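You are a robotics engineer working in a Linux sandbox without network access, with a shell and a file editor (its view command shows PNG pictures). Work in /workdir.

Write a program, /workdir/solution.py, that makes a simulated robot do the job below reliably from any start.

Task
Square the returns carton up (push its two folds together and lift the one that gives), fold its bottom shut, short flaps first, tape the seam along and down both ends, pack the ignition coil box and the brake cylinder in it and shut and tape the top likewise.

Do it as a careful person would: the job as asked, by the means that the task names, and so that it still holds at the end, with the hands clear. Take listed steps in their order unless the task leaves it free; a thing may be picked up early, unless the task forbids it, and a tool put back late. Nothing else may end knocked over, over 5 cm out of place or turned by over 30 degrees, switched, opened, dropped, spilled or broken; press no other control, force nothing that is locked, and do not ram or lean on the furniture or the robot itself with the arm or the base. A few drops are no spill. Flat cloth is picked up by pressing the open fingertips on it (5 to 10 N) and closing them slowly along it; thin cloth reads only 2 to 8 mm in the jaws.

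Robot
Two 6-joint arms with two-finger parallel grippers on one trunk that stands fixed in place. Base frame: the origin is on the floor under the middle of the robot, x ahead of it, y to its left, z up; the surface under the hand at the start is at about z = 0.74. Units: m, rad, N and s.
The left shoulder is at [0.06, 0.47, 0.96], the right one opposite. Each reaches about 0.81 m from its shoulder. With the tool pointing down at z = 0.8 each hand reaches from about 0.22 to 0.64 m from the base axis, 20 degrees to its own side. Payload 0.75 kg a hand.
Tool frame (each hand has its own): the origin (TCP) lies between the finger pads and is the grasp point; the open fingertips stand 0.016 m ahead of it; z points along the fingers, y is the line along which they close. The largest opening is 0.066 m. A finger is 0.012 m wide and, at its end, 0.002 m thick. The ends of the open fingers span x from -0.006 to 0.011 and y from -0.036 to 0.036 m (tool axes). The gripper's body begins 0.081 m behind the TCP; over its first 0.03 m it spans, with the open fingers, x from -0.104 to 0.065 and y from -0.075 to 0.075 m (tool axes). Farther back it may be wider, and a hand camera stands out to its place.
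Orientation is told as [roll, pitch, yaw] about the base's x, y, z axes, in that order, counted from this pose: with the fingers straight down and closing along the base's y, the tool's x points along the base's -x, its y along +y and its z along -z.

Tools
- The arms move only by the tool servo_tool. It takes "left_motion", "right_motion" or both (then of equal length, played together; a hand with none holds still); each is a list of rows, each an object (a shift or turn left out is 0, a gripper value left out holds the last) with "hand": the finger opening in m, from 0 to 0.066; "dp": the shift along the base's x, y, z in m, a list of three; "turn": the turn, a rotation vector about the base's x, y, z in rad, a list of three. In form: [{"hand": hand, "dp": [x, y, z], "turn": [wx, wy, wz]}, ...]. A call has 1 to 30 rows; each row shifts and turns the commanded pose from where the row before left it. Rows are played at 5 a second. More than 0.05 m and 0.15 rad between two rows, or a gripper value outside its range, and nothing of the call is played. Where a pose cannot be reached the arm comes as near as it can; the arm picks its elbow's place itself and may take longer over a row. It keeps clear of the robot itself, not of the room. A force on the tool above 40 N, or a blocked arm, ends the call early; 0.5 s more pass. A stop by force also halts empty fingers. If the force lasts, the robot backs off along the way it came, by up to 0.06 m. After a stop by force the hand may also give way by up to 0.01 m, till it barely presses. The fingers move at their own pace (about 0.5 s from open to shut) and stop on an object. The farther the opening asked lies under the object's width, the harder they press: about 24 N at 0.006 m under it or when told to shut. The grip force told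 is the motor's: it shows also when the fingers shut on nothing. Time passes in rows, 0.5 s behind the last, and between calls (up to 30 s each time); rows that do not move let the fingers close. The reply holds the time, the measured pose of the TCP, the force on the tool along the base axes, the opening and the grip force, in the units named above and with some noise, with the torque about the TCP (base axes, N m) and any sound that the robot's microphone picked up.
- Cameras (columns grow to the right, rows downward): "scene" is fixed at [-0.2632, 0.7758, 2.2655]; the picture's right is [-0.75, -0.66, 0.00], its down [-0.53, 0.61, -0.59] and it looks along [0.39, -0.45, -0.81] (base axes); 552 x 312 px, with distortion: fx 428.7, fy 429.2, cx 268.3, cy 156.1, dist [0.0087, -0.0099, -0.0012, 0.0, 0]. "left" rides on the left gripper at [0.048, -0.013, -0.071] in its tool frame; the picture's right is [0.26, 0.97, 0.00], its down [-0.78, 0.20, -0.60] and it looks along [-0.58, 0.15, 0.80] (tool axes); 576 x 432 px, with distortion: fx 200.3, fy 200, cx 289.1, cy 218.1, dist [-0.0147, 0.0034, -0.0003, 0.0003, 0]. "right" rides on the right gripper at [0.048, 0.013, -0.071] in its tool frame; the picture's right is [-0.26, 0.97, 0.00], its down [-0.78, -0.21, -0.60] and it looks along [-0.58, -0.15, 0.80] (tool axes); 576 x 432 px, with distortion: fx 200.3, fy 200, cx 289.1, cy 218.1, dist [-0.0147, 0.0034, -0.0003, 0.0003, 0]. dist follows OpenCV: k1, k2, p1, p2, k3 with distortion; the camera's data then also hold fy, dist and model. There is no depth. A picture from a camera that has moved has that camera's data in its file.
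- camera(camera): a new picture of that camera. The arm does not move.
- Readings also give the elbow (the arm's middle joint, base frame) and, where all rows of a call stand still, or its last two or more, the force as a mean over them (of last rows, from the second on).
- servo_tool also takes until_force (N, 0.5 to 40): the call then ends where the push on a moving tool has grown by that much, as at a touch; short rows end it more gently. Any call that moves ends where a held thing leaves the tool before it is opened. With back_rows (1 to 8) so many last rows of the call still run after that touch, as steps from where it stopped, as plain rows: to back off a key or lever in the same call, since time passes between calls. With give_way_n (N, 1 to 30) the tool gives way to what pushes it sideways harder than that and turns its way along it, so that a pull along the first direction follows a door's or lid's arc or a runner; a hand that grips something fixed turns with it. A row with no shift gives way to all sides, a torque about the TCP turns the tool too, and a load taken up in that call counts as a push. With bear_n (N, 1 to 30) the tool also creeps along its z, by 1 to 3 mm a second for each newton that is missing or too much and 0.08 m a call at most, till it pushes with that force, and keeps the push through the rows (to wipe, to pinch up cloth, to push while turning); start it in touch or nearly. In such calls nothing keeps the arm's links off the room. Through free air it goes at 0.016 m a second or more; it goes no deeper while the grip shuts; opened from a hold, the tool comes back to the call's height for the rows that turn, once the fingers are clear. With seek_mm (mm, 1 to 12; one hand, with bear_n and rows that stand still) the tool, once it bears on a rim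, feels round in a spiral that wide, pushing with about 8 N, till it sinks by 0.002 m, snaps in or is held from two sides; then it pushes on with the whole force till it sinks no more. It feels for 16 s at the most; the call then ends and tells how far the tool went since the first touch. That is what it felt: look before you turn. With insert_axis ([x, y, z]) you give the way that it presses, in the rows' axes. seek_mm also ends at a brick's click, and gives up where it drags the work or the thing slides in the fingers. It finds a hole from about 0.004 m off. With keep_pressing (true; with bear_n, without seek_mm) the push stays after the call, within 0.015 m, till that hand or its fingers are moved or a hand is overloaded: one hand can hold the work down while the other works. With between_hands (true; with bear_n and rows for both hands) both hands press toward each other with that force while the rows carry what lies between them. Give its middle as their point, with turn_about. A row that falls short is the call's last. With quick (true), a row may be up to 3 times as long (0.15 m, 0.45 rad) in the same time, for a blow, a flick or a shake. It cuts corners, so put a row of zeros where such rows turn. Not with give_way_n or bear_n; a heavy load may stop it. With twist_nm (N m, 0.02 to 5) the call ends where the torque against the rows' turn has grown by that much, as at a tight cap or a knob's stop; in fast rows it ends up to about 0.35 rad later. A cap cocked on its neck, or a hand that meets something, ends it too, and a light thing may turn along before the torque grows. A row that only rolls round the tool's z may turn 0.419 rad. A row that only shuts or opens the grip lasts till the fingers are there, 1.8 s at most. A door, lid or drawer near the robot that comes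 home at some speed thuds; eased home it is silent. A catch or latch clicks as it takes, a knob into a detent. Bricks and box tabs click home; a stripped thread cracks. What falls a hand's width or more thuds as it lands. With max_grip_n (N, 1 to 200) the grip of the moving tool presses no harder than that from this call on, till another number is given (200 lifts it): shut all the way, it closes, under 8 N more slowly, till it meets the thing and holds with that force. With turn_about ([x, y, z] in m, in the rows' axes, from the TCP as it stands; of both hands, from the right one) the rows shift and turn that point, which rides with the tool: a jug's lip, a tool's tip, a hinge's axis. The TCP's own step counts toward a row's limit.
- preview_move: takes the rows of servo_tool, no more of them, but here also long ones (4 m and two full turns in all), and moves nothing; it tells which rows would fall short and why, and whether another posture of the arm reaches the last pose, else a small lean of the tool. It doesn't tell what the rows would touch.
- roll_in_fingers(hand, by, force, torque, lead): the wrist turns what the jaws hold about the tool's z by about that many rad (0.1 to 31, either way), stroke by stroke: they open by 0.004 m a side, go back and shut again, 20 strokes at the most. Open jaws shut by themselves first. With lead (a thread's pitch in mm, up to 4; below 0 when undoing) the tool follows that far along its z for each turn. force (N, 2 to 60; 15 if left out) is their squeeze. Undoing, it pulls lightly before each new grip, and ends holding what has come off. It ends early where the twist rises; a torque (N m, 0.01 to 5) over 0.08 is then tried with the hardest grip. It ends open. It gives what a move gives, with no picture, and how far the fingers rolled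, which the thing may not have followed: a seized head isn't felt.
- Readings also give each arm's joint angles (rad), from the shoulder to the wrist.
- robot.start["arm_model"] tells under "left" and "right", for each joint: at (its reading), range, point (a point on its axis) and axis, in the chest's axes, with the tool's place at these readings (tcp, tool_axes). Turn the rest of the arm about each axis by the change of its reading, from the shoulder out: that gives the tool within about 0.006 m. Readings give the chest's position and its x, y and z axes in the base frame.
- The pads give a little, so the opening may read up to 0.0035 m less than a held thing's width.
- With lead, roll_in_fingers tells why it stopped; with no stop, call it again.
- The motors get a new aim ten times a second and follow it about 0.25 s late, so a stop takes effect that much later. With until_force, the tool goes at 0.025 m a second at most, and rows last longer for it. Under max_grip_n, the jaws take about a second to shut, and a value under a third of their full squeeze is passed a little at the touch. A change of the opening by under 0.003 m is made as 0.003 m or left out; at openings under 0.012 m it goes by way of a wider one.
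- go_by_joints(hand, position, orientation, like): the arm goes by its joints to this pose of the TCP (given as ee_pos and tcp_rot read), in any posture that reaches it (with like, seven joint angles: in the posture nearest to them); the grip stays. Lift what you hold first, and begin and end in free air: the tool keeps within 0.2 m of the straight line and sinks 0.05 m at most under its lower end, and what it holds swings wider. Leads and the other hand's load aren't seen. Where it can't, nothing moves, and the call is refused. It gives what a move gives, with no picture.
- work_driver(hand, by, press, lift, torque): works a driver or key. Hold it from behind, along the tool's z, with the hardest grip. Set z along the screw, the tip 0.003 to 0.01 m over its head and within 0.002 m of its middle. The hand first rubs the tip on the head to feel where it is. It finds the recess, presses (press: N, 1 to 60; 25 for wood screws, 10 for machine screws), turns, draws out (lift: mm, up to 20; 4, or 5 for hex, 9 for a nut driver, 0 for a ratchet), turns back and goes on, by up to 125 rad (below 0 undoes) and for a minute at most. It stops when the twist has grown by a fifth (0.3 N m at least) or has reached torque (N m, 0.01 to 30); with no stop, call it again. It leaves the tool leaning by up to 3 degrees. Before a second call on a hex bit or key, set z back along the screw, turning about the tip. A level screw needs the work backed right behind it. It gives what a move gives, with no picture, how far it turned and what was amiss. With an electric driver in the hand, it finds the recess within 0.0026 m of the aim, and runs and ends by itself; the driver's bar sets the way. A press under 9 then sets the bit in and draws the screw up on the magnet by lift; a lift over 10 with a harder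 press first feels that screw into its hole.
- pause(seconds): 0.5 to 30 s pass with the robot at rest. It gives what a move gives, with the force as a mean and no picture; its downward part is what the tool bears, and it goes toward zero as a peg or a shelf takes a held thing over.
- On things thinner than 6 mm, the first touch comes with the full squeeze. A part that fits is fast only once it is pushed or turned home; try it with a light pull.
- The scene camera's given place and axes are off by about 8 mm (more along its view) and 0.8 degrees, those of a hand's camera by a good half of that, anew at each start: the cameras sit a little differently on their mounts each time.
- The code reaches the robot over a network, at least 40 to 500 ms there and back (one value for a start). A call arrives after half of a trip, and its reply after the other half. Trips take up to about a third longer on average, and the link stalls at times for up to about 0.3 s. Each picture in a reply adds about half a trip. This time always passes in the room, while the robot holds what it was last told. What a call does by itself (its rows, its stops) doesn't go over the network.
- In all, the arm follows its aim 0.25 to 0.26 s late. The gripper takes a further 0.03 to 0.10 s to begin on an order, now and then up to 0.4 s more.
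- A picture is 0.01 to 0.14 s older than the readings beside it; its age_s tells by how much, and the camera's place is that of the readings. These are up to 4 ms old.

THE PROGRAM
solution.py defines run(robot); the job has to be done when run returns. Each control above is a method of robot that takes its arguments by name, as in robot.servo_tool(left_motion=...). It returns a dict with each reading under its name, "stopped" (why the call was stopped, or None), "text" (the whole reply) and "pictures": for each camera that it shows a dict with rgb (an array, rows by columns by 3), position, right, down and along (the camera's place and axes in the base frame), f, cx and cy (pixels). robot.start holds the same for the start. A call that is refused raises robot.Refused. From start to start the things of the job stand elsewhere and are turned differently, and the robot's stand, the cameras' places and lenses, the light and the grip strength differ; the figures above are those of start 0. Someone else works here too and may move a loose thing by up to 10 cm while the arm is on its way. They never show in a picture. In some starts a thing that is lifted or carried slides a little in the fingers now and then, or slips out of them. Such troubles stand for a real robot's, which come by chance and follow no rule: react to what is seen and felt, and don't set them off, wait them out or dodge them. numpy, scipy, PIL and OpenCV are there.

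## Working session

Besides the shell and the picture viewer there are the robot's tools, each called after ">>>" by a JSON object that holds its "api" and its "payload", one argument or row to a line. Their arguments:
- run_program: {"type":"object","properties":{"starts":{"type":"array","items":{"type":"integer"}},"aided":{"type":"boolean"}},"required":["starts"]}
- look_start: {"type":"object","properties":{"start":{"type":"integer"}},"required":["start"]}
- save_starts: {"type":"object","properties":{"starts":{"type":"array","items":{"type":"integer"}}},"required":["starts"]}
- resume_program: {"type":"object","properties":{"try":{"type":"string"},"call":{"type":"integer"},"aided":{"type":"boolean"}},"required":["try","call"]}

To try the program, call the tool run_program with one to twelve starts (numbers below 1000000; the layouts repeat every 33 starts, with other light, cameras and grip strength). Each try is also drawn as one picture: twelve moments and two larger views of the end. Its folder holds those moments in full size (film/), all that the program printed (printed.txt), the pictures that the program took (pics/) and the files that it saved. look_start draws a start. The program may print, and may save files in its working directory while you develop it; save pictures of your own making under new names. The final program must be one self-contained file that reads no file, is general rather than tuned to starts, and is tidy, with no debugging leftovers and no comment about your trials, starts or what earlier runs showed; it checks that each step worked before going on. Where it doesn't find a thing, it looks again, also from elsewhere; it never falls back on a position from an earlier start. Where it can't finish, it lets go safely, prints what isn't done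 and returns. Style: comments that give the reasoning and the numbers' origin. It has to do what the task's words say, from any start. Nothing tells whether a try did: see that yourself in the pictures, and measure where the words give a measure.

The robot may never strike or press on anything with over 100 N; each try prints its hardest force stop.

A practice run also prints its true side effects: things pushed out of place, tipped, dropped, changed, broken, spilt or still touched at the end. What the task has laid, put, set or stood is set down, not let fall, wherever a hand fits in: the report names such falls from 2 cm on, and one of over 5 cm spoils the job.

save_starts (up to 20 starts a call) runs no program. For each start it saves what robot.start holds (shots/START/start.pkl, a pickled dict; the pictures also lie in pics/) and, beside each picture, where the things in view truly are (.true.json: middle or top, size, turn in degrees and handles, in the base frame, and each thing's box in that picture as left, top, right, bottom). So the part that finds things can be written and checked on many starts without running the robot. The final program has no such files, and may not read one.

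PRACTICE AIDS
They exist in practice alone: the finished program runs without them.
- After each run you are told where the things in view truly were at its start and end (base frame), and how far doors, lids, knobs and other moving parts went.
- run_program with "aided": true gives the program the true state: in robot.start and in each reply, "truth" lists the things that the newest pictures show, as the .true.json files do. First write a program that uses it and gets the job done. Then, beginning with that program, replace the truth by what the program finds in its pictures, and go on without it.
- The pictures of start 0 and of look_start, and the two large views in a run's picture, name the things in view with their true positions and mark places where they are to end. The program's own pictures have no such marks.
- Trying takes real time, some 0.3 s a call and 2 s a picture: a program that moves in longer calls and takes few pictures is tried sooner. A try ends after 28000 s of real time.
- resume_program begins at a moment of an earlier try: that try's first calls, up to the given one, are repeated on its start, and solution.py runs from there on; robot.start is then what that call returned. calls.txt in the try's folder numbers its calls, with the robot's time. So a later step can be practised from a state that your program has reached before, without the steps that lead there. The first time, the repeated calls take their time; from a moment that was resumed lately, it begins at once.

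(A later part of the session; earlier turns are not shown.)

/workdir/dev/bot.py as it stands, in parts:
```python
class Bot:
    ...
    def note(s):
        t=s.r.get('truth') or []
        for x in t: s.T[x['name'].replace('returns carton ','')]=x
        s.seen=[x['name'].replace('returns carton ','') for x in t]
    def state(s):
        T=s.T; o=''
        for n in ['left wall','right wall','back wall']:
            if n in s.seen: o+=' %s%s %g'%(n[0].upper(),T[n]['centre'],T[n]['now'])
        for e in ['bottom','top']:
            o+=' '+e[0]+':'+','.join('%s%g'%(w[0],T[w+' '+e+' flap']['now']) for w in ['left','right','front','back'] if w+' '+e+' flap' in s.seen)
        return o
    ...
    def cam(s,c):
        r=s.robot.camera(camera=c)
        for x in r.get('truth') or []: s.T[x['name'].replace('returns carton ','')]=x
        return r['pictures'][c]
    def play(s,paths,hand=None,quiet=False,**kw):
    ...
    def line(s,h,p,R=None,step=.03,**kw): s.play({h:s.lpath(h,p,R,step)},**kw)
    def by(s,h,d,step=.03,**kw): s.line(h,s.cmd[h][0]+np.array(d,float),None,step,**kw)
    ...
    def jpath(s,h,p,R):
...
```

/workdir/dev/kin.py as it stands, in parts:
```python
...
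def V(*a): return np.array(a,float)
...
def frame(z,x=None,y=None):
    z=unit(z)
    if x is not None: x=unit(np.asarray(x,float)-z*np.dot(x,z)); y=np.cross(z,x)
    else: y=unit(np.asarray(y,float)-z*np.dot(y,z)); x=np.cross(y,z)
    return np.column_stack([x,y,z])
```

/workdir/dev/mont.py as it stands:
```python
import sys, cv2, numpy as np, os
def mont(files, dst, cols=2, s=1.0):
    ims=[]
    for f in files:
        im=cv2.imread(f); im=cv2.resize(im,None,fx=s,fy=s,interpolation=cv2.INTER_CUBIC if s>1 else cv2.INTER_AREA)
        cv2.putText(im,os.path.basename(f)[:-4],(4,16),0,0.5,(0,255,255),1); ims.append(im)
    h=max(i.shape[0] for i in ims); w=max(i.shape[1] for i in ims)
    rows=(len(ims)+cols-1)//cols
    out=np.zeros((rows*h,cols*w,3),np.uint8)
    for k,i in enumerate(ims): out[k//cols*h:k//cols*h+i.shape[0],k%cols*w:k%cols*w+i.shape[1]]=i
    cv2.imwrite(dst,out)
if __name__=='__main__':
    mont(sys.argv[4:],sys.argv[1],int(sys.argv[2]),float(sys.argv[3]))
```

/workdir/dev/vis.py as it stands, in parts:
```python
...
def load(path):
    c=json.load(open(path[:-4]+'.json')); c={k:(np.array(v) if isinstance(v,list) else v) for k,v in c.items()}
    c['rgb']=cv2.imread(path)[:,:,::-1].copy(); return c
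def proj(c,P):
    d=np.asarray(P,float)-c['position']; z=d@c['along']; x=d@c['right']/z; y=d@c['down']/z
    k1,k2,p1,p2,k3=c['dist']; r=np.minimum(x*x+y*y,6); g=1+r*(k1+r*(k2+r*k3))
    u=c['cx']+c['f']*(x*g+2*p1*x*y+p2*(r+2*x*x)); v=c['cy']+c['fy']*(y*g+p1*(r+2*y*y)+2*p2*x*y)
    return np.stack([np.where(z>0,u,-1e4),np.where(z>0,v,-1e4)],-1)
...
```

>>> {"api": "run_program", "payload": {
  "starts": [19],
  "aided": true
}}

```text
start 19: the program ran to its end; ended at 17 s after 11 calls; force stops 0; side effects: none; picture: runs/006_start19/film.png
truly, at the start (base frame, m): returns carton middle [0.302, -0.115, 0.742], turned -90.0 degrees; ignition coil box middle [0.446, 0.272, 0.767], turned 111.0 degrees; returns carton inside top [0.257, -0.115, 0.828], turned -90.0 degrees; brake cylinder middle [0.289, 0.209, 0.763], turned -92.0 degrees; returns carton left wall middle [0.302, -0.08, 0.749], turned to 2.0 degrees (shut 90.0, open 0.0); returns carton left top flap middle [0.392, -0.08, 0.749], turned to 0.0 degrees (shut 90.0, open 0.0); returns carton front top flap middle [0.396, -0.115, 0.742], turned to 0.0 degrees (shut 90.0, open 0.0); returns carton left bottom flap middle [0.212, -0.08, 0.749], turned to 0.0 degrees (shut 90.0, open 0.0); returns carton front bottom flap middle [0.208, -0.115, 0.742], turned to 0.0 degrees (shut 90.0, open 0.0); returns carton back wall middle [0.302, -0.285, 0.752], turned to 178.0 degrees (shut 90.0, open 0.0); returns carton back top flap middle [0.396, -0.285, 0.752], turned to 0.0 degrees (shut 90.0, open 0.0); returns carton back bottom flap middle [0.208, -0.285, 0.752], turned to 0.0 degrees (shut 90.0, open 0.0); carton leaflet middle [0.632, -0.2, 0.873], turned -90.0 degrees
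truly, at the end (base frame, m): returns carton middle [0.302, -0.115, 0.742], turned -90.0 degrees; ignition coil box middle [0.446, 0.272, 0.767], turned 111.0 degrees; returns carton inside top [0.257, -0.115, 0.828], turned -90.0 degrees; brake cylinder middle [0.289, 0.209, 0.763], turned -92.0 degrees; returns carton left wall middle [0.302, -0.08, 0.749], turned to 2.0 degrees (shut 90.0, open 0.0); returns carton left top flap middle [0.392, -0.08, 0.749], turned to 0.0 degrees (shut 90.0, open 0.0); returns carton front top flap middle [0.396, -0.115, 0.742], turned to 0.0 degrees (shut 90.0, open 0.0); returns carton left bottom flap middle [0.212, -0.08, 0.749], turned to 0.0 degrees (shut 90.0, open 0.0); returns carton front bottom flap middle [0.208, -0.115, 0.742], turned to 0.0 degrees (shut 90.0, open 0.0); returns carton back wall middle [0.302, -0.285, 0.752], turned to 178.0 degrees (shut 90.0, open 0.0); returns carton back top flap middle [0.396, -0.285, 0.752], turned to 0.0 degrees (shut 90.0, open 0.0); returns carton back bottom flap middle [0.208, -0.285, 0.752], turned to 0.0 degrees (shut 90.0, open 0.0); carton leaflet middle [0.632, -0.2, 0.873], turned -90.0 degrees
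truly, parts that move: returns carton left wall turns from 90 (shut) to 0 (open) degrees: 2 at the start, 2 to 2 on the way, 2 at the end; returns carton left top flap turns from 90 (shut) to 0 (open) degrees: 0 at the start, 0 to 0 on the way, 0 at the end; returns carton front top flap turns from 90 (shut) to 0 (open) degrees: 0 at the start, 0 to 0 on the way, 0 at the end; returns carton left bottom flap turns from 90 (shut) to 0 (open) degrees: 0 at the start, 0 to 0 on the way, 0 at the end; returns carton front bottom flap turns from 90 (shut) to 0 (open) degrees: 0 at the start, 0 to 0 on the way, 0 at the end; returns carton back wall turns from 90 (shut) to 0 (open) degrees: 178 at the start, 178 to 178 on the way, 178 at the end; returns carton back top flap turns from 90 (shut) to 0 (open) degrees: 0 at the start, 0 to 0 on the way, 0 at the end; returns carton back bottom flap turns from 90 (shut) to 0 (open) degrees: 0 at the start, 0 to 0 on the way, 0 at the end
t1 r [ 0.326 -0.121  0.925] e[-4 -1 -5] F[5 8 0] w0.000 L[0.302, -0.08, 0.749] 2 B[0.302, -0.285, 0.752] 178 b:l0,f0,b0 t:l0,f0,b0
t6 l [0.333 0.044 0.989] e[ 2  1 -8] F[ 6 -5 -1] w0.066 L[0.302, -0.08, 0.749] 2 B[0.302, -0.285, 0.752] 178 b:l0,f0,b0 t:l0,f0,b0
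t9 r [ 0.327 -0.122  0.931] e[-3 -2  1] F[-5 -5 -1] w0.000 L[0.302, -0.08, 0.749] 2 B[0.302, -0.285, 0.752] 178 b:l0,f0,b0 t:l0,f0,b0
t12 r [ 0.327 -0.123  0.932] e[-3 -3  2] F[-2 -3 -1] w0.066 L[0.302, -0.08, 0.749] 2 B[0.302, -0.285, 0.752] 178 b:l0,f0,b0 t:l0,f0,b0
t15 r [ 0.329 -0.121  0.929] e[-1 -1 -1] F[4 6 1] w0.066 L[0.302, -0.08, 0.749] 2 B[0.302, -0.285, 0.752] 178 b:l0,f0,b0 t:l0,f0,b0
t17 l [0.332 0.044 0.991] e[ 1  1 -7] F[ 2 -3 -2] w0.000 L[0.302, -0.08, 0.749] 2 B[0.302, -0.285, 0.752] 178 b:l0,f0,b0 t:l0,f0,b0
```

```bash
cd /workdir; python3 - <<'E'
import sys,glob; sys.path.insert(0,'dev')
from vis import *
fs=sorted(glob.glob('runs/006_start19/pics/*left.png'))[1:]
out=[]
for f in fs[:3]:
    c=load(f); res=.0007
    X,Z=np.meshgrid(np.arange(.15,.5,res),np.arange(1.2,.88,-res))
    uv=proj(c,np.stack([X,X*0-.122,Z],-1)).astype(np.float32)
    im=cv2.remap(c['rgb'][:,:,::-1],uv[...,0],uv[...,1],cv2.INTER_CUBIC)
    im=(255*(im/255.)**.55).astype(np.uint8); o=im.copy()
    for k in range(-8,9): u=int((.327+k*.02-.15)/res); cv2.line(o,(u,0),(u,999),(0,255,255) if k==0 else (255,255,0),1)
    for k in range(-2,13): v=int((1.2-.93-k*.02)/res); cv2.line(o,(0,v),(999,v),(0,255,255) if k==0 else (255,255,0),1)
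    out.append(cv2.addWeighted(im,.8,o,.2,0))
b=[cv2.resize((255*(cv2.imread(f)/255.)**.55).astype(np.uint8),(750,562)) for f in fs[3:5]]
a=np.hstack(out); b=np.hstack(b); w=min(a.shape[1],b.shape[1])
cv2.imwrite('view/a.png',np.vstack([a[:,:w],b[:,:w]]))
E
```

```text
(no output)
```

View /workdir/view/a.png

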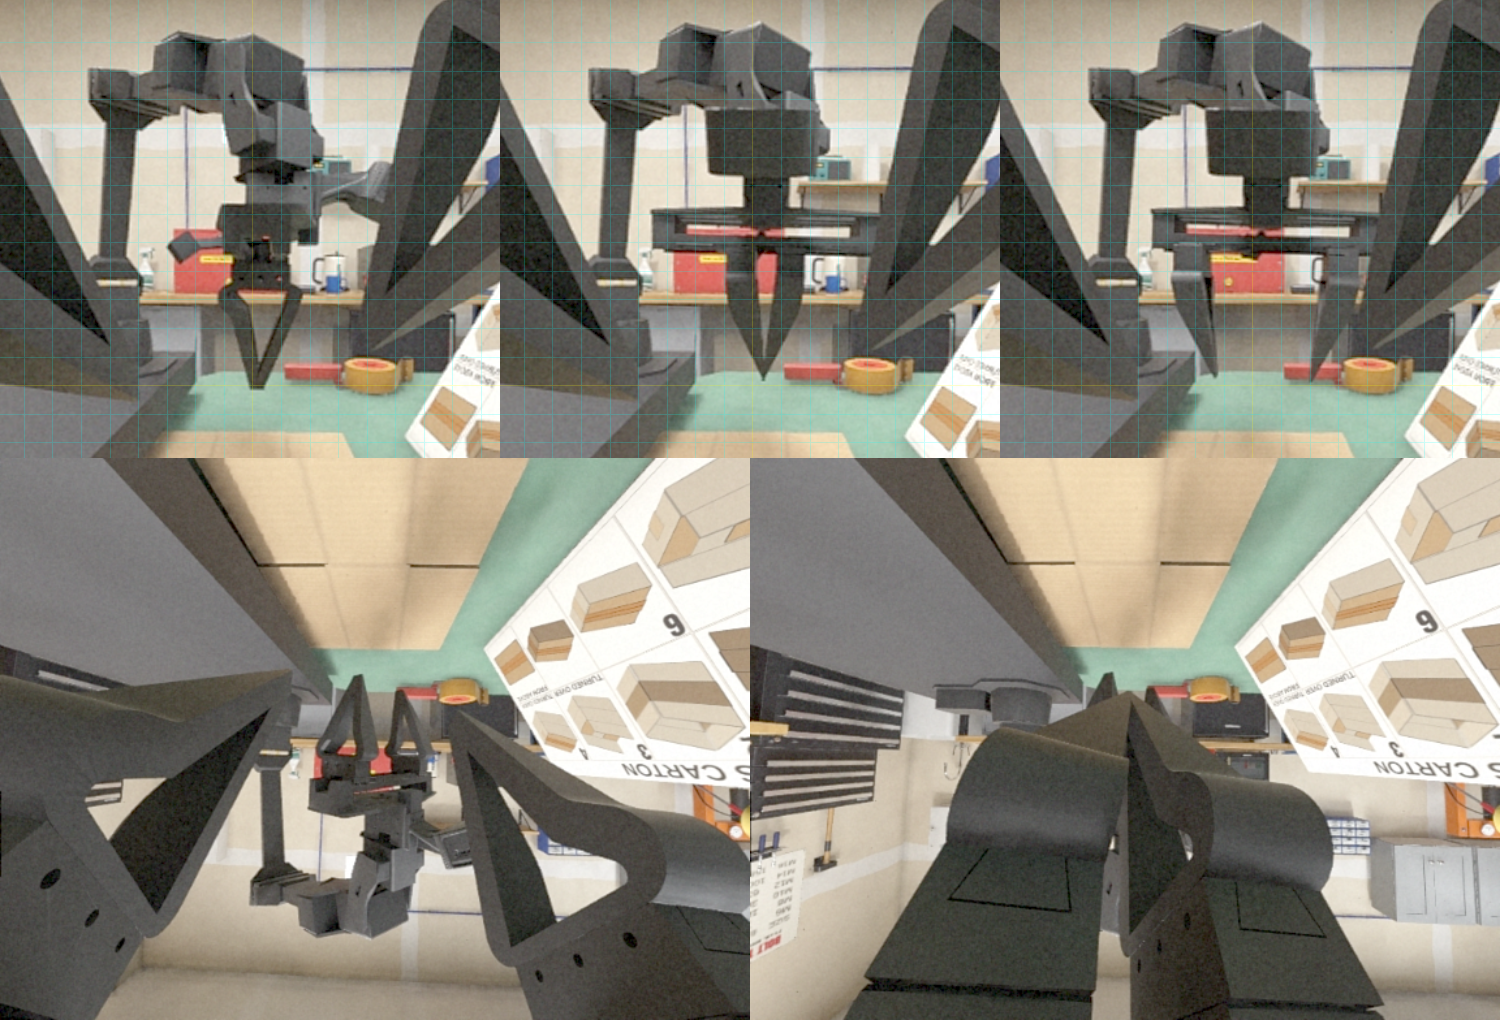

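```bash
cd /workdir; python3 - <<'E'
import sys,glob; sys.path.insert(0,'dev')
from vis import *
fs=['shots/14/pics/000_scene.png','shots/27/pics/000_scene.png','shots/2/pics/000_scene.png','shots/0/pics/000_right.png',sorted(glob.glob('runs/006_start19/pics/*left.png'))[1],'shots/15/pics/000_scene.png']
out=np.zeros((2*432,3*576,3),np.uint8)
for k,f in enumerate(fs):
    c=load(f); im=(255*(c['rgb'][:,:,::-1]/255.)**.55).astype(np.uint8).copy()
    for x,z,col in [(.18,.83,(0,0,255)),(.18,.79,(255,0,0)),(.18,.74,(0,255,255))]:
        for p in proj(c,np.array([[x,y,z] for y in np.arange(-.6,.61,.05)])):
            if abs(p).max()<2000: cv2.circle(im,tuple(p.round().astype(int)),1,col,-1)
    out[k//3*432:k//3*432+im.shape[0],k%3*576:k%3*576+im.shape[1]]=im
cv2.imwrite('view/a.png',out)
E
```

```text
(no output)
```

View /workdir/view/a.png

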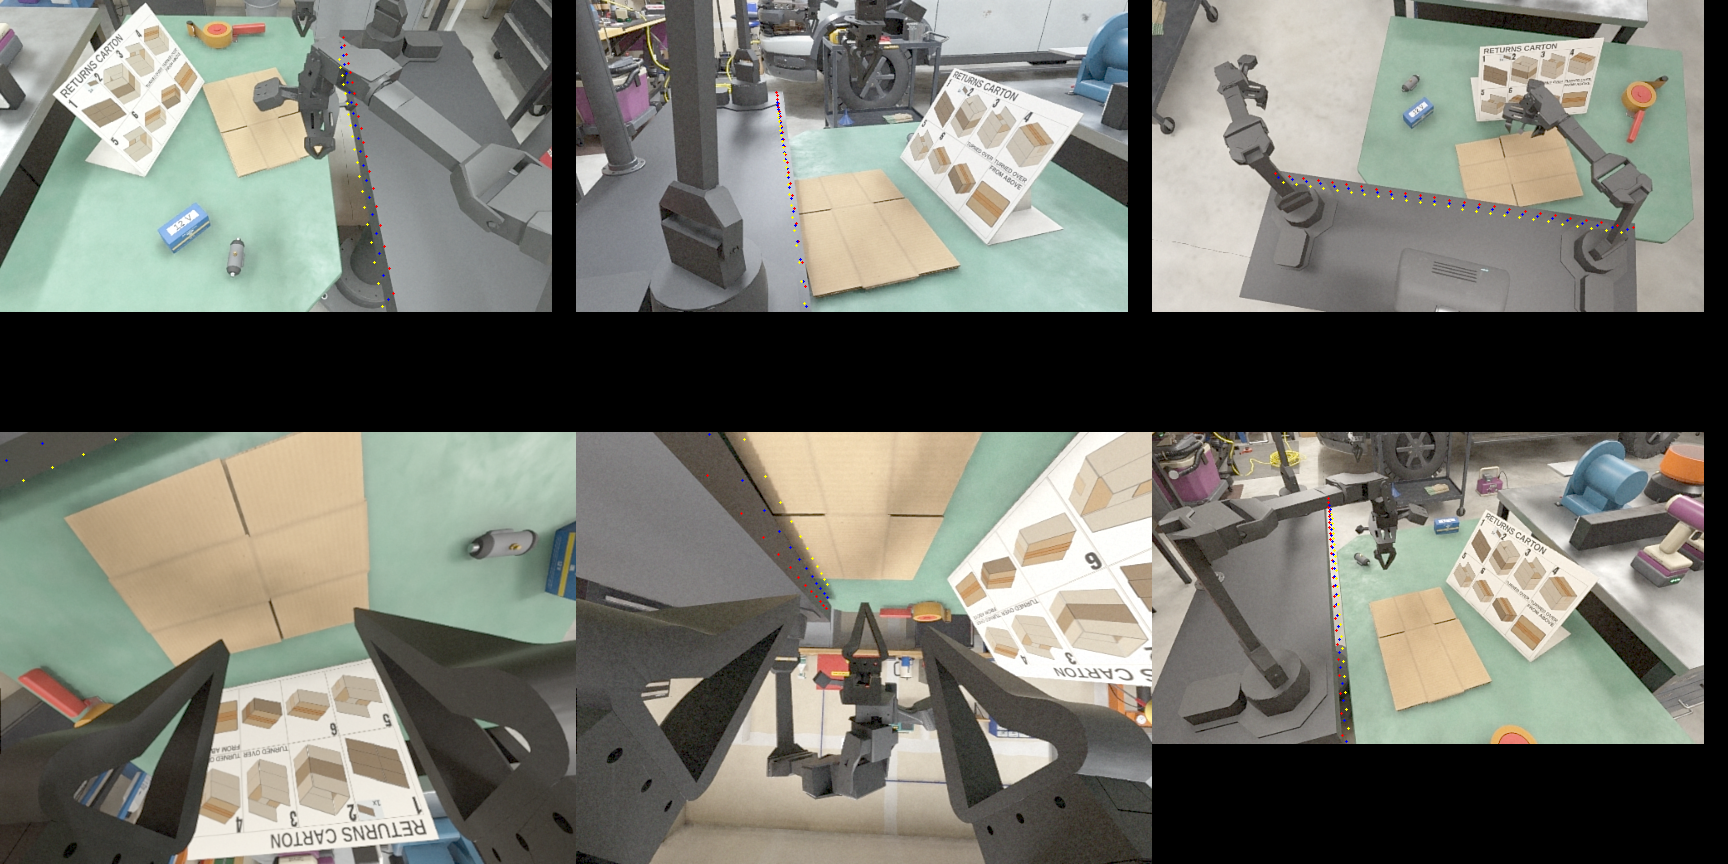

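```bash
cd /workdir
cat > dev/t3.py <<'E'
TIP=.016
def run(robot):
    b=Bot(robot)
    A=V(.352,.055,.74); B=V(.352,-.185,.743); C=V(.352,-.355,.75)
    t=np.radians(38)
    RL=frame(V(0,-np.sin(t),-np.cos(t)),x=V(0,-1,0)); RR=frame(V(0,np.sin(t),-np.cos(t)),x=V(0,1,0))
    def tcp(tip,R): return tip-R[:,2]*TIP
    b.play({L:b.jpath(L,tcp(A+V(0,.03,.06),RL),RL),Rr:b.jpath(Rr,tcp(C+V(0,-.03,.05),RR),RR)},hand={L:.05,Rr:.05})
    b.cam(L); b.cam(Rr); b.cam('scene')
    for h in (L,Rr):
        b.by(h,(0,0,-.03))
        for i in range(8): b.by(h,(0,0,-.005))
    b.cam(L); b.cam(Rr)
E
cat dev/kin.py dev/bot.py dev/t3.py > solution.py
```

```text
(no output)
```

>>> {"api": "run_program", "payload": {
  "starts": [0],
  "aided": true
}}

```text
start 0: the program ran to its end; ended at 19 s after 24 calls; force stops 0; side effects: none; picture: runs/007_start0/film.png
truly, at the start (base frame, m): returns carton middle [0.352, -0.065, 0.742], turned -90.0 degrees; ignition coil box middle [0.461, 0.373, 0.767], turned -166.0 degrees; returns carton inside top [0.307, -0.065, 0.828], turned -90.0 degrees; brake cylinder middle [0.409, 0.245, 0.763], turned 80.0 degrees; returns carton left wall middle [0.352, -0.03, 0.749], turned to 2.0 degrees (shut 90.0, open 0.0); returns carton left bottom flap middle [0.262, -0.03, 0.749], turned to 0.0 degrees (shut 90.0, open 0.0); returns carton front bottom flap middle [0.258, -0.065, 0.742], turned to 0.0 degrees (shut 90.0, open 0.0); returns carton left top flap middle [0.442, -0.03, 0.749], turned to 0.0 degrees (shut 90.0, open 0.0); returns carton front top flap middle [0.446, -0.065, 0.742], turned to 0.0 degrees (shut 90.0, open 0.0); returns carton back wall middle [0.352, -0.235, 0.752], turned to 178.0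 degrees (shut 90.0, open 0.0); returns carton back bottom flap middle [0.258, -0.235, 0.752], turned to 0.0 degrees (shut 90.0, open 0.0); returns carton back top flap middle [0.446, -0.235, 0.752], turned to 0.0 degrees (shut 90.0, open 0.0); carton leaflet middle [0.682, -0.15, 0.873], turned -90.0 degrees
truly, at the end (base frame, m): returns carton middle [0.352, -0.065, 0.742], turned -90.0 degrees; ignition coil box middle [0.461, 0.373, 0.767], turned -166.0 degrees; returns carton inside top [0.307, -0.065, 0.828], turned -90.0 degrees; brake cylinder middle [0.409, 0.245, 0.763], turned 80.0 degrees; returns carton right wall middle [0.352, -0.27, 0.745], turned to 2.0 degrees (shut 90.0, open 0.0); returns carton left wall middle [0.352, -0.03, 0.749], turned to 2.0 degrees (shut 90.0, open 0.0); returns carton left top flap middle [0.442, -0.03, 0.749], turned to 0.0 degrees (shut 90.0, open 0.0); returns carton right top flap middle [0.442, -0.27, 0.745], turned to -0.0 degrees (shut 90.0, open 0.0); returns carton right bottom flap middle [0.262, -0.27, 0.745], turned to -0.0 degrees (shut 90.0, open 0.0); returns carton left bottom flap middle [0.262, -0.03, 0.749], turned to 0.0 degrees (shut 90.0, open 0.0); returns carton back wall middle [0.352, -0.235, 0.752], turned to 178.0 degrees (shut 90.0, open 0.0); returns carton front top flap middle [0.446, -0.065, 0.742], turned to 0.0 degrees (shut 90.0, open 0.0); returns carton back top flap middle [0.446, -0.235, 0.752], turned to 0.0 degrees (shut 90.0, open 0.0); returns carton back bottom flap middle [0.258, -0.235, 0.752], turned to 0.0 degrees (shut 90.0, open 0.0); returns carton front bottom flap middle [0.258, -0.065, 0.742], turned to 0.0 degrees (shut 90.0, open 0.0); red tape gun middle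 [0.565, -0.625, 0.769], turned 0.0 degrees
truly, parts that move: returns carton left wall turns from 90 (shut) to 0 (open) degrees: 2 at the start, 2 to 2 on the way, 2 at the end; returns carton left bottom flap turns from 90 (shut) to 0 (open) degrees: 0 at the start, 0 to 0 on the way, 0 at the end; returns carton front bottom flap turns from 90 (shut) to 0 (open) degrees: 0 at the start, 0 to 0 on the way, 0 at the end; returns carton left top flap turns from 90 (shut) to 0 (open) degrees: 0 at the start, 0 to 0 on the way, 0 at the end; returns carton front top flap turns from 90 (shut) to 0 (open) degrees: 0 at the start, 0 to 0 on the way, 0 at the end; returns carton back wall turns from 90 (shut) to 0 (open) degrees: 178 at the start, 178 to 178 on the way, 178 at the end; returns carton back bottom flap turns from 90 (shut) to 0 (open) degrees: 0 at the start, 0 to 0 on the way, 0 at the end; returns carton back top flap turns from 90 (shut) to 0 (open) degrees: 0 at the start, 0 to 0 on the way, 0 at the end
,f0,b0 t:l0,r-0,f0,b0
t7 l [0.351 0.096 0.771] e[-1  1  3] F[0 1 3] w0.050 L[0.352, -0.03, 0.749] 2 R[0.352, -0.27, 0.745] 2 B[0.352, -0.235, 0.752] 178 b:l0,r-0,f0,b0 t:l0,r-0,f0,b0
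t8 l [0.35  0.096 0.765] e[-2  1  2] F[-1  1  3] w0.050 L[0.352, -0.03, 0.749] 2 R[0.352, -0.27, 0.745] 2 B[0.352, -0.235, 0.752] 178 b:l0,r-0,f0,b0 t:l0,r-0,f0,b0
t9 l [0.35  0.097 0.759] e[-2  2  1] F[-2  2  3] w0.050 L[0.352, -0.03, 0.749] 2 R[0.352, -0.27, 0.745] 2 B[0.352, -0.235, 0.752] 178 b:l0,r-0,f0,b0 t:l0,r-0,f0,b0
t10 l [0.349 0.098 0.754] e[-3  3  1] F[-2  3  3] w0.050 L[0.352, -0.03, 0.749] 2 R[0.352, -0.27, 0.745] 2 B[0.352, -0.235, 0.752] 178 b:l0,r-0,f0,b0 t:l0,r-0,f0,b0
t10 l [0.35  0.097 0.751] e[-2  2  4] F[-5  7 12] w0.049 L[0.352, -0.03, 0.749] 2 R[0.352, -0.27, 0.745] 2 B[0.352, -0.235, 0.752] 178 b:l0,r-0,f0,b0 t:l0,r-0,f0,b0
t11 l [0.351 0.097 0.751] e[-1  2  9] F[-10  13  22] w0.050 L[0.352, -0.03, 0.749] 2 R[0.352, -0.27, 0.745] 2 B[0.352, -0.235, 0.752] 178 b:l0,r-0,f0,b0 t:l0,r-0,f0,b0
t12 r [ 0.352 -0.395  0.792] e[0 0 9] F[1 1 3] w0.050 L[0.352, -0.03, 0.749] 2 R[0.352, -0.27, 0.745] 2 B[0.352, -0.235, 0.752] 178 b:l0,r-0,f0,b0 t:l0,r-0,f0,b0
t13 r [ 0.352 -0.395  0.787] e[0 0 9] F[2 0 4] w0.050 L[0.352, -0.03, 0.749] 2 R[0.352, -0.27, 0.745] 2 B[0.352, -0.235, 0.752] 178 b:l0,r-0,f0,b0 t:l0,r-0,f0,b0
t14 r [ 0.352 -0.395  0.781] e[0 0 8] F[0 0 3] w0.050 L[0.352, -0.03, 0.749] 2 R[0.352, -0.27, 0.745] 2 B[0.352, -0.235, 0.752] 178 b:l0,r-0,f0,b0 t:l0,r-0,f0,b0
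t15 r [ 0.351 -0.395  0.776] e[-1  0  9] F[0 0 4] w0.050 L[0.352, -0.03, 0.749] 2 R[0.352, -0.27, 0.745] 2 B[0.352, -0.235, 0.752] 178 b:l0,r-0,f0,b0 t:l0,r-0,f0,b0
t15 r [ 0.35  -0.395  0.772] e[-2  0  9] F[-1  0  3] w0.050 L[0.352, -0.03, 0.749] 2 R[0.352, -0.27, 0.745] 2 B[0.352, -0.235, 0.752] 178 b:l0,r-0,f0,b0 t:l0,r-0,f0,b0
t16 r [ 0.349 -0.394  0.766] e[-3  1  9] F[-1  0  4] w0.050 L[0.352, -0.03, 0.749] 2 R[0.352, -0.27, 0.745] 2 B[0.352, -0.235, 0.752] 178 b:l0,r-0,f0,b0 t:l0,r-0,f0,b0
t17 r [ 0.349 -0.394  0.762] e[-3  1  9] F[-2  0  4] w0.050 L[0.352, -0.03, 0.749] 2 R[0.352, -0.27, 0.745] 2 B[0.352, -0.235, 0.752] 178 b:l0,r-0,f0,b0 t:l0,r-0,f0,b0
t18 r [ 0.348 -0.394  0.756] e[-4  1  9] F[-3  1  4] w0.050 L[0.352, -0.03, 0.749] 2 R[0.352, -0.27, 0.745] 2 B[0.352, -0.235, 0.752] 178 b:l0,r-0,f0,b0 t:l0,r-0,f0,b0
t18 r [ 0.348 -0.395  0.756] e[-4  0 13] F[-9 -5 26] w0.051 L[0.352, -0.03, 0.749] 2 R[0.352, -0.27, 0.745] 2 B[0.352, -0.235, 0.752] 178 b:l0,r-0,f0,b0 t:l0,r-0,f0,b0
```

```bash
cd /workdir; cat >> dev/bot.py <<'E'
_log=open('log.txt','w')
def print(*a):
    _log.write(' '.join(str(x) for x in a)+'\n'); _log.flush()
E
cat > dev/t3.py <<'E'
TIP=.016
def run(robot):
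    b=Bot(robot)
    A=V(.352,.055,.74); B=V(.352,-.185,.743); C=V(.352,-.355,.75)
    t=np.radians(38)
    RL=frame(V(0,-np.sin(t),-np.cos(t)),x=V(0,-1,0)); RR=frame(V(0,np.sin(t),-np.cos(t)),x=V(0,1,0))
    def tcp(tip,R): return tip-R[:,2]*TIP
    b.play({L:b.jpath(L,tcp(A+V(0,.02,.04),RL),RL),Rr:b.jpath(Rr,tcp(C+V(0,-.02,.03),RR),RR)},hand={L:.05,Rr:.05})
    b.cam(L); b.cam(Rr); b.cam('scene')
    for h in (L,Rr):
        b.by(h,(0,0,-.06),step=.004,until_force=7)
        print(b.r['text'][:200])
        b.by(h,(0,0,.003))
    b.by(L,(0,-.018,0),step=.005)
    b.by(Rr,(0,.018,0),step=.005)
    for i in range(4): b.by(Rr,(0,.003,0))
    b.cam(L); b.cam(Rr)
    p0=b.cmd[Rr][0]
    for a in [4,8,12,20,30,40,50,60,70,80,90]:
        a=np.radians(a); b.line(Rr,p0+.17*V(0,1-np.cos(a),np.sin(a)),step=.008)
    b.cam('scene');b.cam(L); b.cam(Rr)
    b.by(Rr,(0,-.06,0.02),step=.008)
    b.r=robot.pause(seconds=5); b.note(); print(b.state())
    b.cam('scene')
E
cat dev/kin.py dev/bot.py dev/t3.py > solution.py
```

```text
(no output)
```

>>> {"api": "run_program", "payload": {
  "starts": [0],
  "aided": true
}}

```text
start 0: the program ran to its end; ended at 40 s after 33 calls; force stops 0; side effects: none; picture: runs/008_start0/film.png
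truly, at the start (base frame, m): returns carton middle [0.352, -0.065, 0.742], turned -90.0 degrees; ignition coil box middle [0.461, 0.373, 0.767], turned -166.0 degrees; returns carton inside top [0.307, -0.065, 0.828], turned -90.0 degrees; brake cylinder middle [0.409, 0.245, 0.763], turned 80.0 degrees; returns carton left wall middle [0.352, -0.03, 0.749], turned to 2.0 degrees (shut 90.0, open 0.0); returns carton left bottom flap middle [0.262, -0.03, 0.749], turned to 0.0 degrees (shut 90.0, open 0.0); returns carton front bottom flap middle [0.258, -0.065, 0.742], turned to 0.0 degrees (shut 90.0, open 0.0); returns carton left top flap middle [0.442, -0.03, 0.749], turned to 0.0 degrees (shut 90.0, open 0.0); returns carton front top flap middle [0.446, -0.065, 0.742], turned to 0.0 degrees (shut 90.0, open 0.0); returns carton back wall middle [0.352, -0.235, 0.752], turned to 178.0 degrees (shut 90.0, open 0.0); returns carton back bottom flap middle [0.258, -0.235, 0.752], turned to 0.0 degrees (shut 90.0, open 0.0); returns carton back top flap middle [0.446, -0.235, 0.752], turned to 0.0 degrees (shut 90.0, open 0.0); carton leaflet middle [0.682, -0.15, 0.873], turned -90.0 degrees
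truly, at the end (base frame, m): ignition coil box middle [0.461, 0.373, 0.767], turned -166.0 degrees; returns carton inside top [0.318, -0.065, 0.828], turned -90.0 degrees; brake cylinder middle [0.409, 0.245, 0.763], turned 80.0 degrees; returns carton left wall middle [0.363, -0.02, 0.783], turned to 26.4 degrees (shut 90.0, open 0.0); returns carton left bottom flap middle [0.273, -0.021, 0.783], turned to 0.0 degrees (shut 90.0, open 0.0); returns carton back wall middle [0.364, -0.217, 0.821], turned to 153.6 degrees (shut 90.0, open 0.0); returns carton left top flap middle [0.453, -0.02, 0.783], turned to 0.0 degrees (shut 90.0, open 0.0); returns carton back bottom flap middle [0.27, -0.218, 0.821], turned to 0.0 degrees (shut 90.0, open 0.0); returns carton front bottom flap middle [0.269, -0.065, 0.742], turned to 0.0 degrees (shut 90.0, open 0.0); returns carton back top flap middle [0.457, -0.217, 0.821], turned to 0.0 degrees (shut 90.0, open 0.0); returns carton front top flap middle [0.457, -0.065, 0.742], turned to -0.0 degrees (shut 90.0, open 0.0); returns carton right bottom flap middle [0.274, -0.262, 0.78], turned to -0.0 degrees (shut 90.0, open 0.0); carton leaflet middle [0.682, -0.15, 0.873], turned -90.0 degrees
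truly, parts that move: returns carton left wall turns from 90 (shut) to 0 (open) degrees: 2 at the start, 2 to 92.9 on the way, 26.4 at the end; returns carton left bottom flap turns from 90 (shut) to 0 (open) degrees: 0 at the start, 0 to 0 on the way, 0 at the end; returns carton front bottom flap turns from 90 (shut) to 0 (open) degrees: 0 at the start, 0 to 0 on the way, 0 at the end; returns carton left top flap turns from 90 (shut) to 0 (open) degrees: 0 at the start, 0 to 0 on the way, 0 at the end; returns carton front top flap turns from 90 (shut) to 0 (open) degrees: 0 at the start, 0 to 0 on the way, -0 at the end; returns carton back wall turns from 90 (shut) to 0 (open) degrees: 178 at the start, 87.1 to 178 on the way, 153.6 at the end; returns carton back bottom flap turns from 90 (shut) to 0 (open) degrees: 0 at the start, 0 to 0 on the way, 0 at the end; returns carton back top flap turns from 90 (shut) to 0 (open) degrees: 0 at the start, 0 to 0 on the way, 0 at the end
```

```bash
cd /workdir; d=$(ls -d runs/* | tail -1); cut -c1-130 $d/log.txt
```

```text
t4 l [0.354 0.086 0.796] e[2 1 4] F[1 0 3] w0.050 r [ 0.351 -0.384  0.796] e[-1  1  3] F[ 6 -1 -5] w0.050 L[0.352, -0.03, 0.749] 2
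STOP stopped in row 14 (left hand): the force on the tool changed by as much as was asked; the commanded pose now lies on the row'
t7 l [0.35  0.087 0.752] e[0 0 0] F[0 0 2] w0.050 L[0.352, -0.03, 0.749] 2 R[0.352, -0.27, 0.745] 2 B[0.352, -0.235, 0.752] 178 b:
t: 7.3
left_ee_pos: [0.35, 0.0872, 0.7516]
left_tcp_rot: [-0.003, 0.644, 1.569]
left_contact_force: [-0.1, 0.2, 2.3]
left_torque: [-0.03, -0.22, 0.16]
left_width: 0.0496
left_grasp_force: 0.0
left_joi
t8 l [0.349 0.088 0.752] e[-1  1 -3] F[ 3 -2 -2] w0.050 L[0.352, -0.03, 0.749] 2 R[0.352, -0.27, 0.745] 2 B[0.352, -0.235, 0.752] 
STOP stopped in row 13 (right hand): the force on the tool changed by as much as was asked; the commanded pose now lies on the row
t11 r [ 0.347 -0.384  0.755] e[0 0 0] F[-2  0  4] w0.050 L[0.352, -0.03, 0.749] 2 R[0.352, -0.27, 0.745] 2 B[0.352, -0.235, 0.752]
t: 11.3
left_ee_pos: [0.349, 0.0881, 0.752]
left_tcp_rot: [0.012, 0.637, 1.588]
left_contact_force: [0.2, 2.1, -0.2]
left_torque: [0.0, -0.06, 0.11]
left_width: 0.05
left_grasp_force: 0.0
left_joint a
t12 r [ 0.348 -0.384  0.755] e[ 0  0 -3] F[ 0  0 -3] w0.050 L[0.352, -0.03, 0.749] 2 R[0.352, -0.27, 0.745] 2 B[0.352, -0.235, 0.7
t13 l [0.348 0.072 0.754] e[-2  2 -1] F[-4  4  3] w0.050 L[0.352, -0.03, 0.749] 2 R[0.352, -0.27, 0.745] 2 B[0.352, -0.235, 0.752]
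t15 r [ 0.349 -0.368  0.756] e[ 1 -2 -3] F[ 3 -1 -4] w0.050 L[0.353, -0.029, 0.749] 2 R[0.351, -0.269, 0.745] 2 B[0.352, -0.234, 0
t16 r [ 0.35  -0.365  0.756] e[ 2 -2 -3] F[ 3 -1 -3] w0.050 L[0.354, -0.026, 0.749] 2 R[0.35, -0.266, 0.745] 2 B[0.351, -0.231, 0.
t16 r [ 0.35  -0.363  0.756] e[ 3 -3 -3] F[ 3 -2 -2] w0.050 L[0.355, -0.024, 0.749] 2 R[0.349, -0.264, 0.745] 2 B[0.35, -0.229, 0.
t17 r [ 0.352 -0.363  0.756] e[ 5 -6 -3] F[ 4 -6 -1] w0.050 L[0.355, -0.024, 0.749] 2 R[0.349, -0.264, 0.745] 2 B[0.35, -0.229, 0.
t18 r [ 0.352 -0.363  0.756] e[ 5 -9 -3] F[ 4 -8 -2] w0.050 L[0.356, -0.024, 0.749] 2 R[0.35, -0.264, 0.745] 2 B[0.351, -0.229, 0.
t19 r [ 0.354 -0.362  0.765] e[ 6 -8 -5] F[ 4 -5 -6] w0.050 L[0.356, -0.023, 0.75] 2 R[0.351, -0.264, 0.751] 2 B[0.351, -0.228, 0.
t20 r [ 0.354 -0.362  0.777] e[ 7 -9 -5] F[ 5 -6 -7] w0.050 L[0.356, -0.023, 0.753] 2 R[0.352, -0.263, 0.76] 2 B[0.352, -0.228, 0.
t21 r [ 0.355 -0.361  0.789] e[  7 -10  -5] F[ 6 -6 -7] w0.050 L[0.357, -0.023, 0.755] 2 R[0.352, -0.263, 0.77] 2 B[0.353, -0.227,
t22 r [ 0.356 -0.358  0.811] e[  9 -14  -5] F[  4 -11  -5] w0.050 L[0.358, -0.021, 0.76] 2 R[0.356, -0.26, 0.788] 2 B[0.356, -0.22
t24 r [ 0.356 -0.353  0.838] e[  8 -22  -5] F[  1 -14  -3] w0.050 L[0.359, -0.019, 0.765] 2 R[0.355, -0.256, 0.81] 2 B[0.356, -0.2
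t25 r [ 0.349 -0.322  0.861] e[ 2 -8 -7] F[-1 -3 -5] w0.050 L[0.361, -0.001, 0.801] 41 R[0.357, -0.243, 0.799] 41 B[0.358, -0.186,
t26 r [ 0.349 -0.301  0.882] e[ 2 -7 -7] F[ 0 -2 -4] w0.050 L[0.361, 0.01, 0.812] 52 R[0.359, -0.233, 0.81] 52 B[0.359, -0.164, 0.
t28 r [ 0.349 -0.276  0.898] e[ 1 -6 -7] F[-1 -3 -3] w0.050 L[0.362, 0.023, 0.82] 62.9 R[0.359, -0.221, 0.819] 62.9 B[0.36, -0.138
t29 r [ 0.348 -0.249  0.91 ] e[ 1 -6 -8] F[ 0 -3 -3] w0.050 L[0.362, 0.036, 0.826] 73.3 R[0.359, -0.208, 0.825] 73.3 B[0.36, -0.11
t31 r [ 0.349 -0.219  0.922] e[ 2 -5 -4] F[-6 -4  1] w0.050 L[0.362, 0.05, 0.828] 83 R[0.36, -0.194, 0.833] 83 B[0.361, -0.08, 0.9
t32 r [ 0.348 -0.19   0.925] e[ 1 -6 -3] F[-6 -6  0] w0.050 L[0.362, 0.064, 0.828] 92.9 R[0.361, -0.18, 0.836] 92.9 B[0.362, -0.05
t34 r [ 0.352 -0.244  0.943] e[ 5  1 -5] F[ 7  3 -3] w0.050 L[0.363, -0.02, 0.783] 26.4 R[0.364, -0.262, 0.78] 26.4 B[0.364, -0.21
 L[0.363, -0.02, 0.783] 26.4 R[0.364, -0.262, 0.78] 26.4 B[0.364, -0.217, 0.821] 153.6 b:l0,r-0,f0,b0 t:l0,r-0,b0
```

```bash
cd /workdir; d=runs/008_start0; grep STOP $d/log.txt | head -1; ls $d/pics/*.png | wc -l; python3 dev/mont.py view/a.png 3 0.9 $(ls $d/pics/*.png | tail -6); cat $d/calls.txt | tr '\n' ';'
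```

```text
STOP stopped in row 14 (left hand): the force on the tool changed by as much as was asked; the commanded pose now lies on the row's line, as far along as the tool got
12
1 3.7 s servo_tool;2 3.8 s camera;3 3.9 s camera;4 4.0 s camera;5 7.3 s servo_tool;6 8.1 s servo_tool;7 11.3 s servo_tool;8 12.1 s servo_tool;9 13.4 s servo_tool;10 14.8 s servo_tool;11 15.6 s servo_tool;12 16.4 s servo_tool;13 17.1 s servo_tool;14 17.9 s servo_tool;15 18.0 s camera;16 18.1 s camera;17 19.1 s servo_tool;18 20.1 s servo_tool;19 21.1 s servo_tool;20 22.3 s servo_tool;21 23.7 s servo_tool;22 25.0 s servo_tool;23 26.4 s servo_tool;24 27.8 s servo_tool;25 29.2 s servo_tool;26 30.6 s servo_tool;27 32.0 s servo_tool;28 32.0 s camera;29 32.1 s camera;30 32.2 s camera;31 34.5 s servo_tool;32 40.0 s pause;33 40.1 s camera;
```

View /workdir/view/a.png

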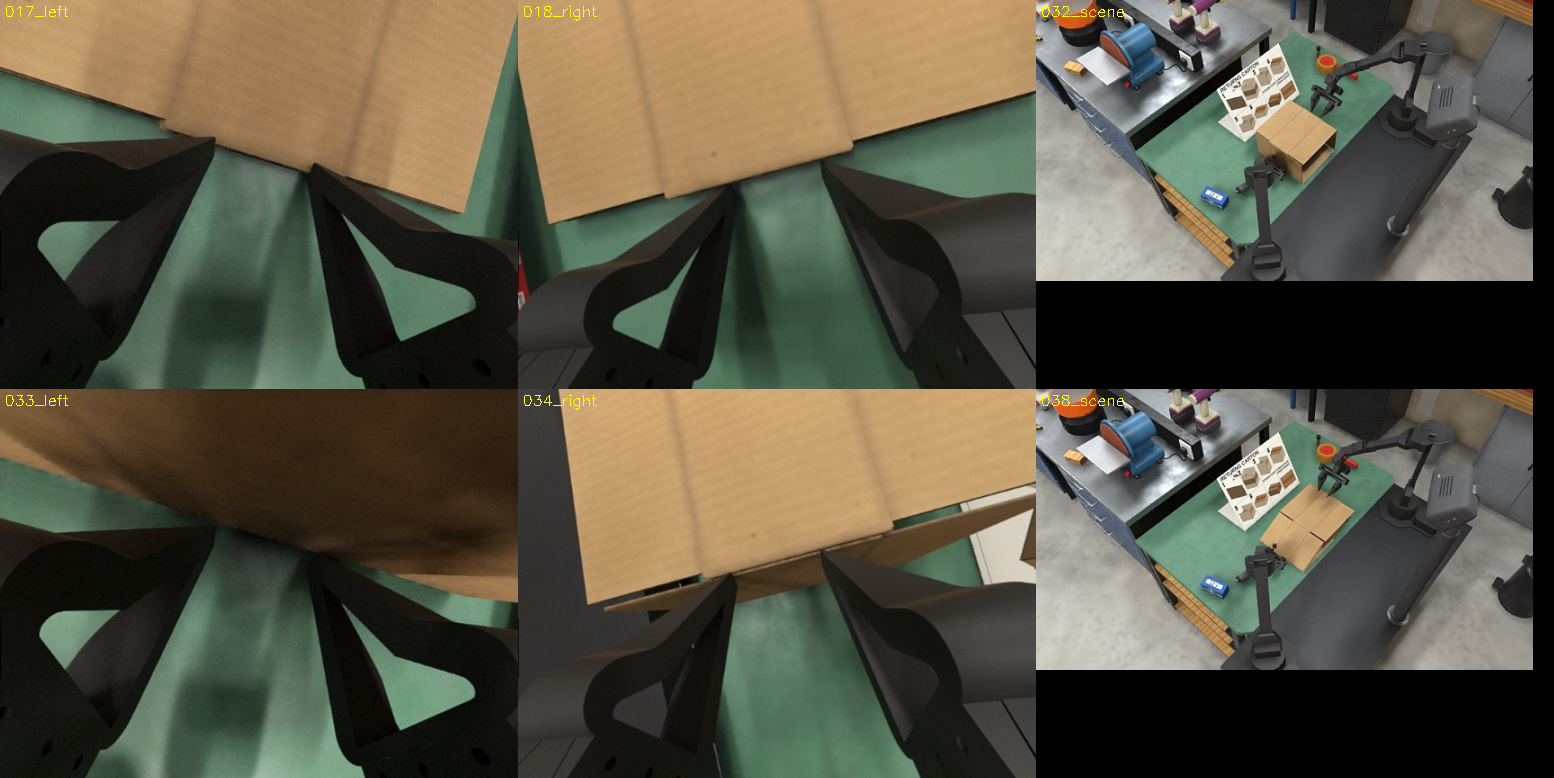

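```bash
cd /workdir
cat > dev/t4.py <<'E'
TIP=.016
def run(robot):
    b=Bot(robot)
    A=V(.352,.055,.74); C=V(.352,-.355,.75)
    t=np.radians(42); w=.03
    RL=frame(V(0,-np.sin(t),-np.cos(t)),x=V(0,-1,0))
    def RR(e): return frame(V(0,np.cos(e),-np.sin(e)),x=V(-1,0,0))
    def tcp(tip,R): return tip-R[:,2]*TIP
    def tcpR(T1,e): return T1+w/2*V(0,np.sin(e),np.cos(e))-RR(e)[:,2]*TIP
    e0=np.radians(45)
    b.play({L:b.jpath(L,tcp(A+V(0,.02,.03),RL),RL),Rr:b.jpath(Rr,tcpR(C+V(0,-.02,.02),e0),RR(e0))},hand={L:.05,Rr:w})
    b.cam('scene')
    for h in (L,Rr):
        b.by(h,(0,0,-.06),step=.004,until_force=7)
        b.by(h,(0,0,.003))
    b.by(L,(0,-.018,0),step=.005)
    b.by(Rr,(0,.02,0),step=.005)
    for i in range(5): b.by(Rr,(0,.003,0))
    b.cam(Rr)
    z0=b.cmd[Rr][0][2]-tcpR(V(0,0,.74),e0)[2]
    B=V(.352,-.185+.005,.742+z0)
    for a in [8,12,16,20,30,40,50,60,70,80,90,100,110,120,130,140,150]:
        f=np.radians(a); e=max(e0,f/2); d1=w/(2*np.sin(f/2))+.002 if a>=90 else np.interp(a,[0,15,90],[.01,.02,w*.707+.002])
        T1=B+(.174-d1)*V(0,-np.cos(f),np.sin(f))+.003*V(0,-np.sin(f),-np.cos(f))*min(1,a/30)
        b.line(Rr,tcpR(T1,e),RR(e),step=.008)
        if a==90: b.cam('scene'); b.by(L,(0,.15,.08))
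    b.cam('scene'); b.cam(Rr)
    b.by(Rr,(0,-.03,0.14),step=.008)
    b.r=robot.pause(seconds=5); b.note(); print(b.state())
    b.cam('scene')
E
cat dev/kin.py dev/bot.py dev/t4.py > solution.py
```

```text
(no output)
```

>>> {"api": "run_program", "payload": {
  "starts": [0],
  "aided": true
}}

```text
start 0: the program ran to its end; ended at 54 s after 38 calls; force stops 0; side effects: returns right is still touched; returns back is still touched; picture: runs/009_start0/film.png
truly, at the start (base frame, m): returns carton middle [0.352, -0.065, 0.742], turned -90.0 degrees; ignition coil box middle [0.461, 0.373, 0.767], turned -166.0 degrees; returns carton inside top [0.307, -0.065, 0.828], turned -90.0 degrees; brake cylinder middle [0.409, 0.245, 0.763], turned 80.0 degrees; returns carton left wall middle [0.352, -0.03, 0.749], turned to 2.0 degrees (shut 90.0, open 0.0); returns carton left bottom flap middle [0.262, -0.03, 0.749], turned to 0.0 degrees (shut 90.0, open 0.0); returns carton front bottom flap middle [0.258, -0.065, 0.742], turned to 0.0 degrees (shut 90.0, open 0.0); returns carton left top flap middle [0.442, -0.03, 0.749], turned to 0.0 degrees (shut 90.0, open 0.0); returns carton front top flap middle [0.446, -0.065, 0.742], turned to 0.0 degrees (shut 90.0, open 0.0); returns carton back wall middle [0.352, -0.235, 0.752], turned to 178.0 degrees (shut 90.0, open 0.0); returns carton back bottom flap middle [0.258, -0.235, 0.752], turned to 0.0 degrees (shut 90.0, open 0.0); returns carton back top flap middle [0.446, -0.235, 0.752], turned to 0.0 degrees (shut 90.0, open 0.0); carton leaflet middle [0.682, -0.15, 0.873], turned -90.0 degrees
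truly, at the end (base frame, m): returns carton middle [0.359, 0.121, 0.821], turned -90.0 degrees; ignition coil box middle [0.461, 0.4, 0.767], turned 171.0 degrees; returns carton inside top [0.315, 0.179, 0.886], turned -90.0 degrees; brake cylinder middle [0.409, 0.337, 0.763], turned 96.0 degrees; returns carton right wall middle [0.357, -0.03, 0.96], turned to 2.0 degrees (shut 90.0, open 0.0); returns carton left wall middle [0.359, 0.151, 0.803], turned to 2.0 degrees (shut 90.0, open 0.0); returns carton back wall middle [0.358, 0.0, 0.942], turned to 178.0 degrees (shut 90.0, open 0.0); returns carton right bottom flap middle [0.268, -0.03, 0.96], turned to -0.0 degrees (shut 90.0, open 0.0); returns carton right top flap middle [0.447, -0.031, 0.96], turned to -0.0 degrees (shut 90.0, open 0.0); returns carton left bottom flap middle [0.269, 0.152, 0.803], turned to 0.0 degrees (shut 90.0, open 0.0); returns carton back bottom flap middle [0.264, 0.001, 0.942], turned to 0.0 degrees (shut 90.0, open 0.0); returns carton left top flap middle [0.449, 0.151, 0.803], turned to 0.0 degrees (shut 90.0, open 0.0); returns carton back top flap middle [0.452, 0.0, 0.942], turned to 0.0 degrees (shut 90.0, open 0.0); returns carton front bottom flap middle [0.265, 0.121, 0.821], turned to -0.0 degrees (shut 90.0, open 0.0); returns carton front top flap middle [0.453, 0.12, 0.821], turned to -0.0 degrees (shut 90.0, open 0.0); carton leaflet middle [0.682, -0.15, 0.873], turned -90.0 degrees
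truly, parts that move: returns carton left wall turns from 90 (shut) to 0 (open) degrees: 2 at the start, 2 to 2.1 on the way, 2 at the end; returns carton left bottom flap turns from 90 (shut) to 0 (open) degrees: 0 at the start, 0 to 0 on the way, 0 at the end; returns carton front bottom flap turns from 90 (shut) to 0 (open) degrees: 0 at the start, 0 to 0 on the way, -0 at the end; returns carton left top flap turns from 90 (shut) to 0 (open) degrees: 0 at the start, 0 to 0 on the way, 0 at the end; returns carton front top flap turns from 90 (shut) to 0 (open) degrees: 0 at the start, 0 to 0 on the way, -0 at the end; returns carton back wall turns from 90 (shut) to 0 (open) degrees: 178 at the start, 178 to 178 on the way, 178 at the end; returns carton back bottom flap turns from 90 (shut) to 0 (open) degrees: 0 at the start, 0 to 0 on the way, 0 at the end; returns carton back top flap turns from 90 (shut) to 0 (open) degrees: 0 at the start, 0 to 0 on the way, 0 at the end
```

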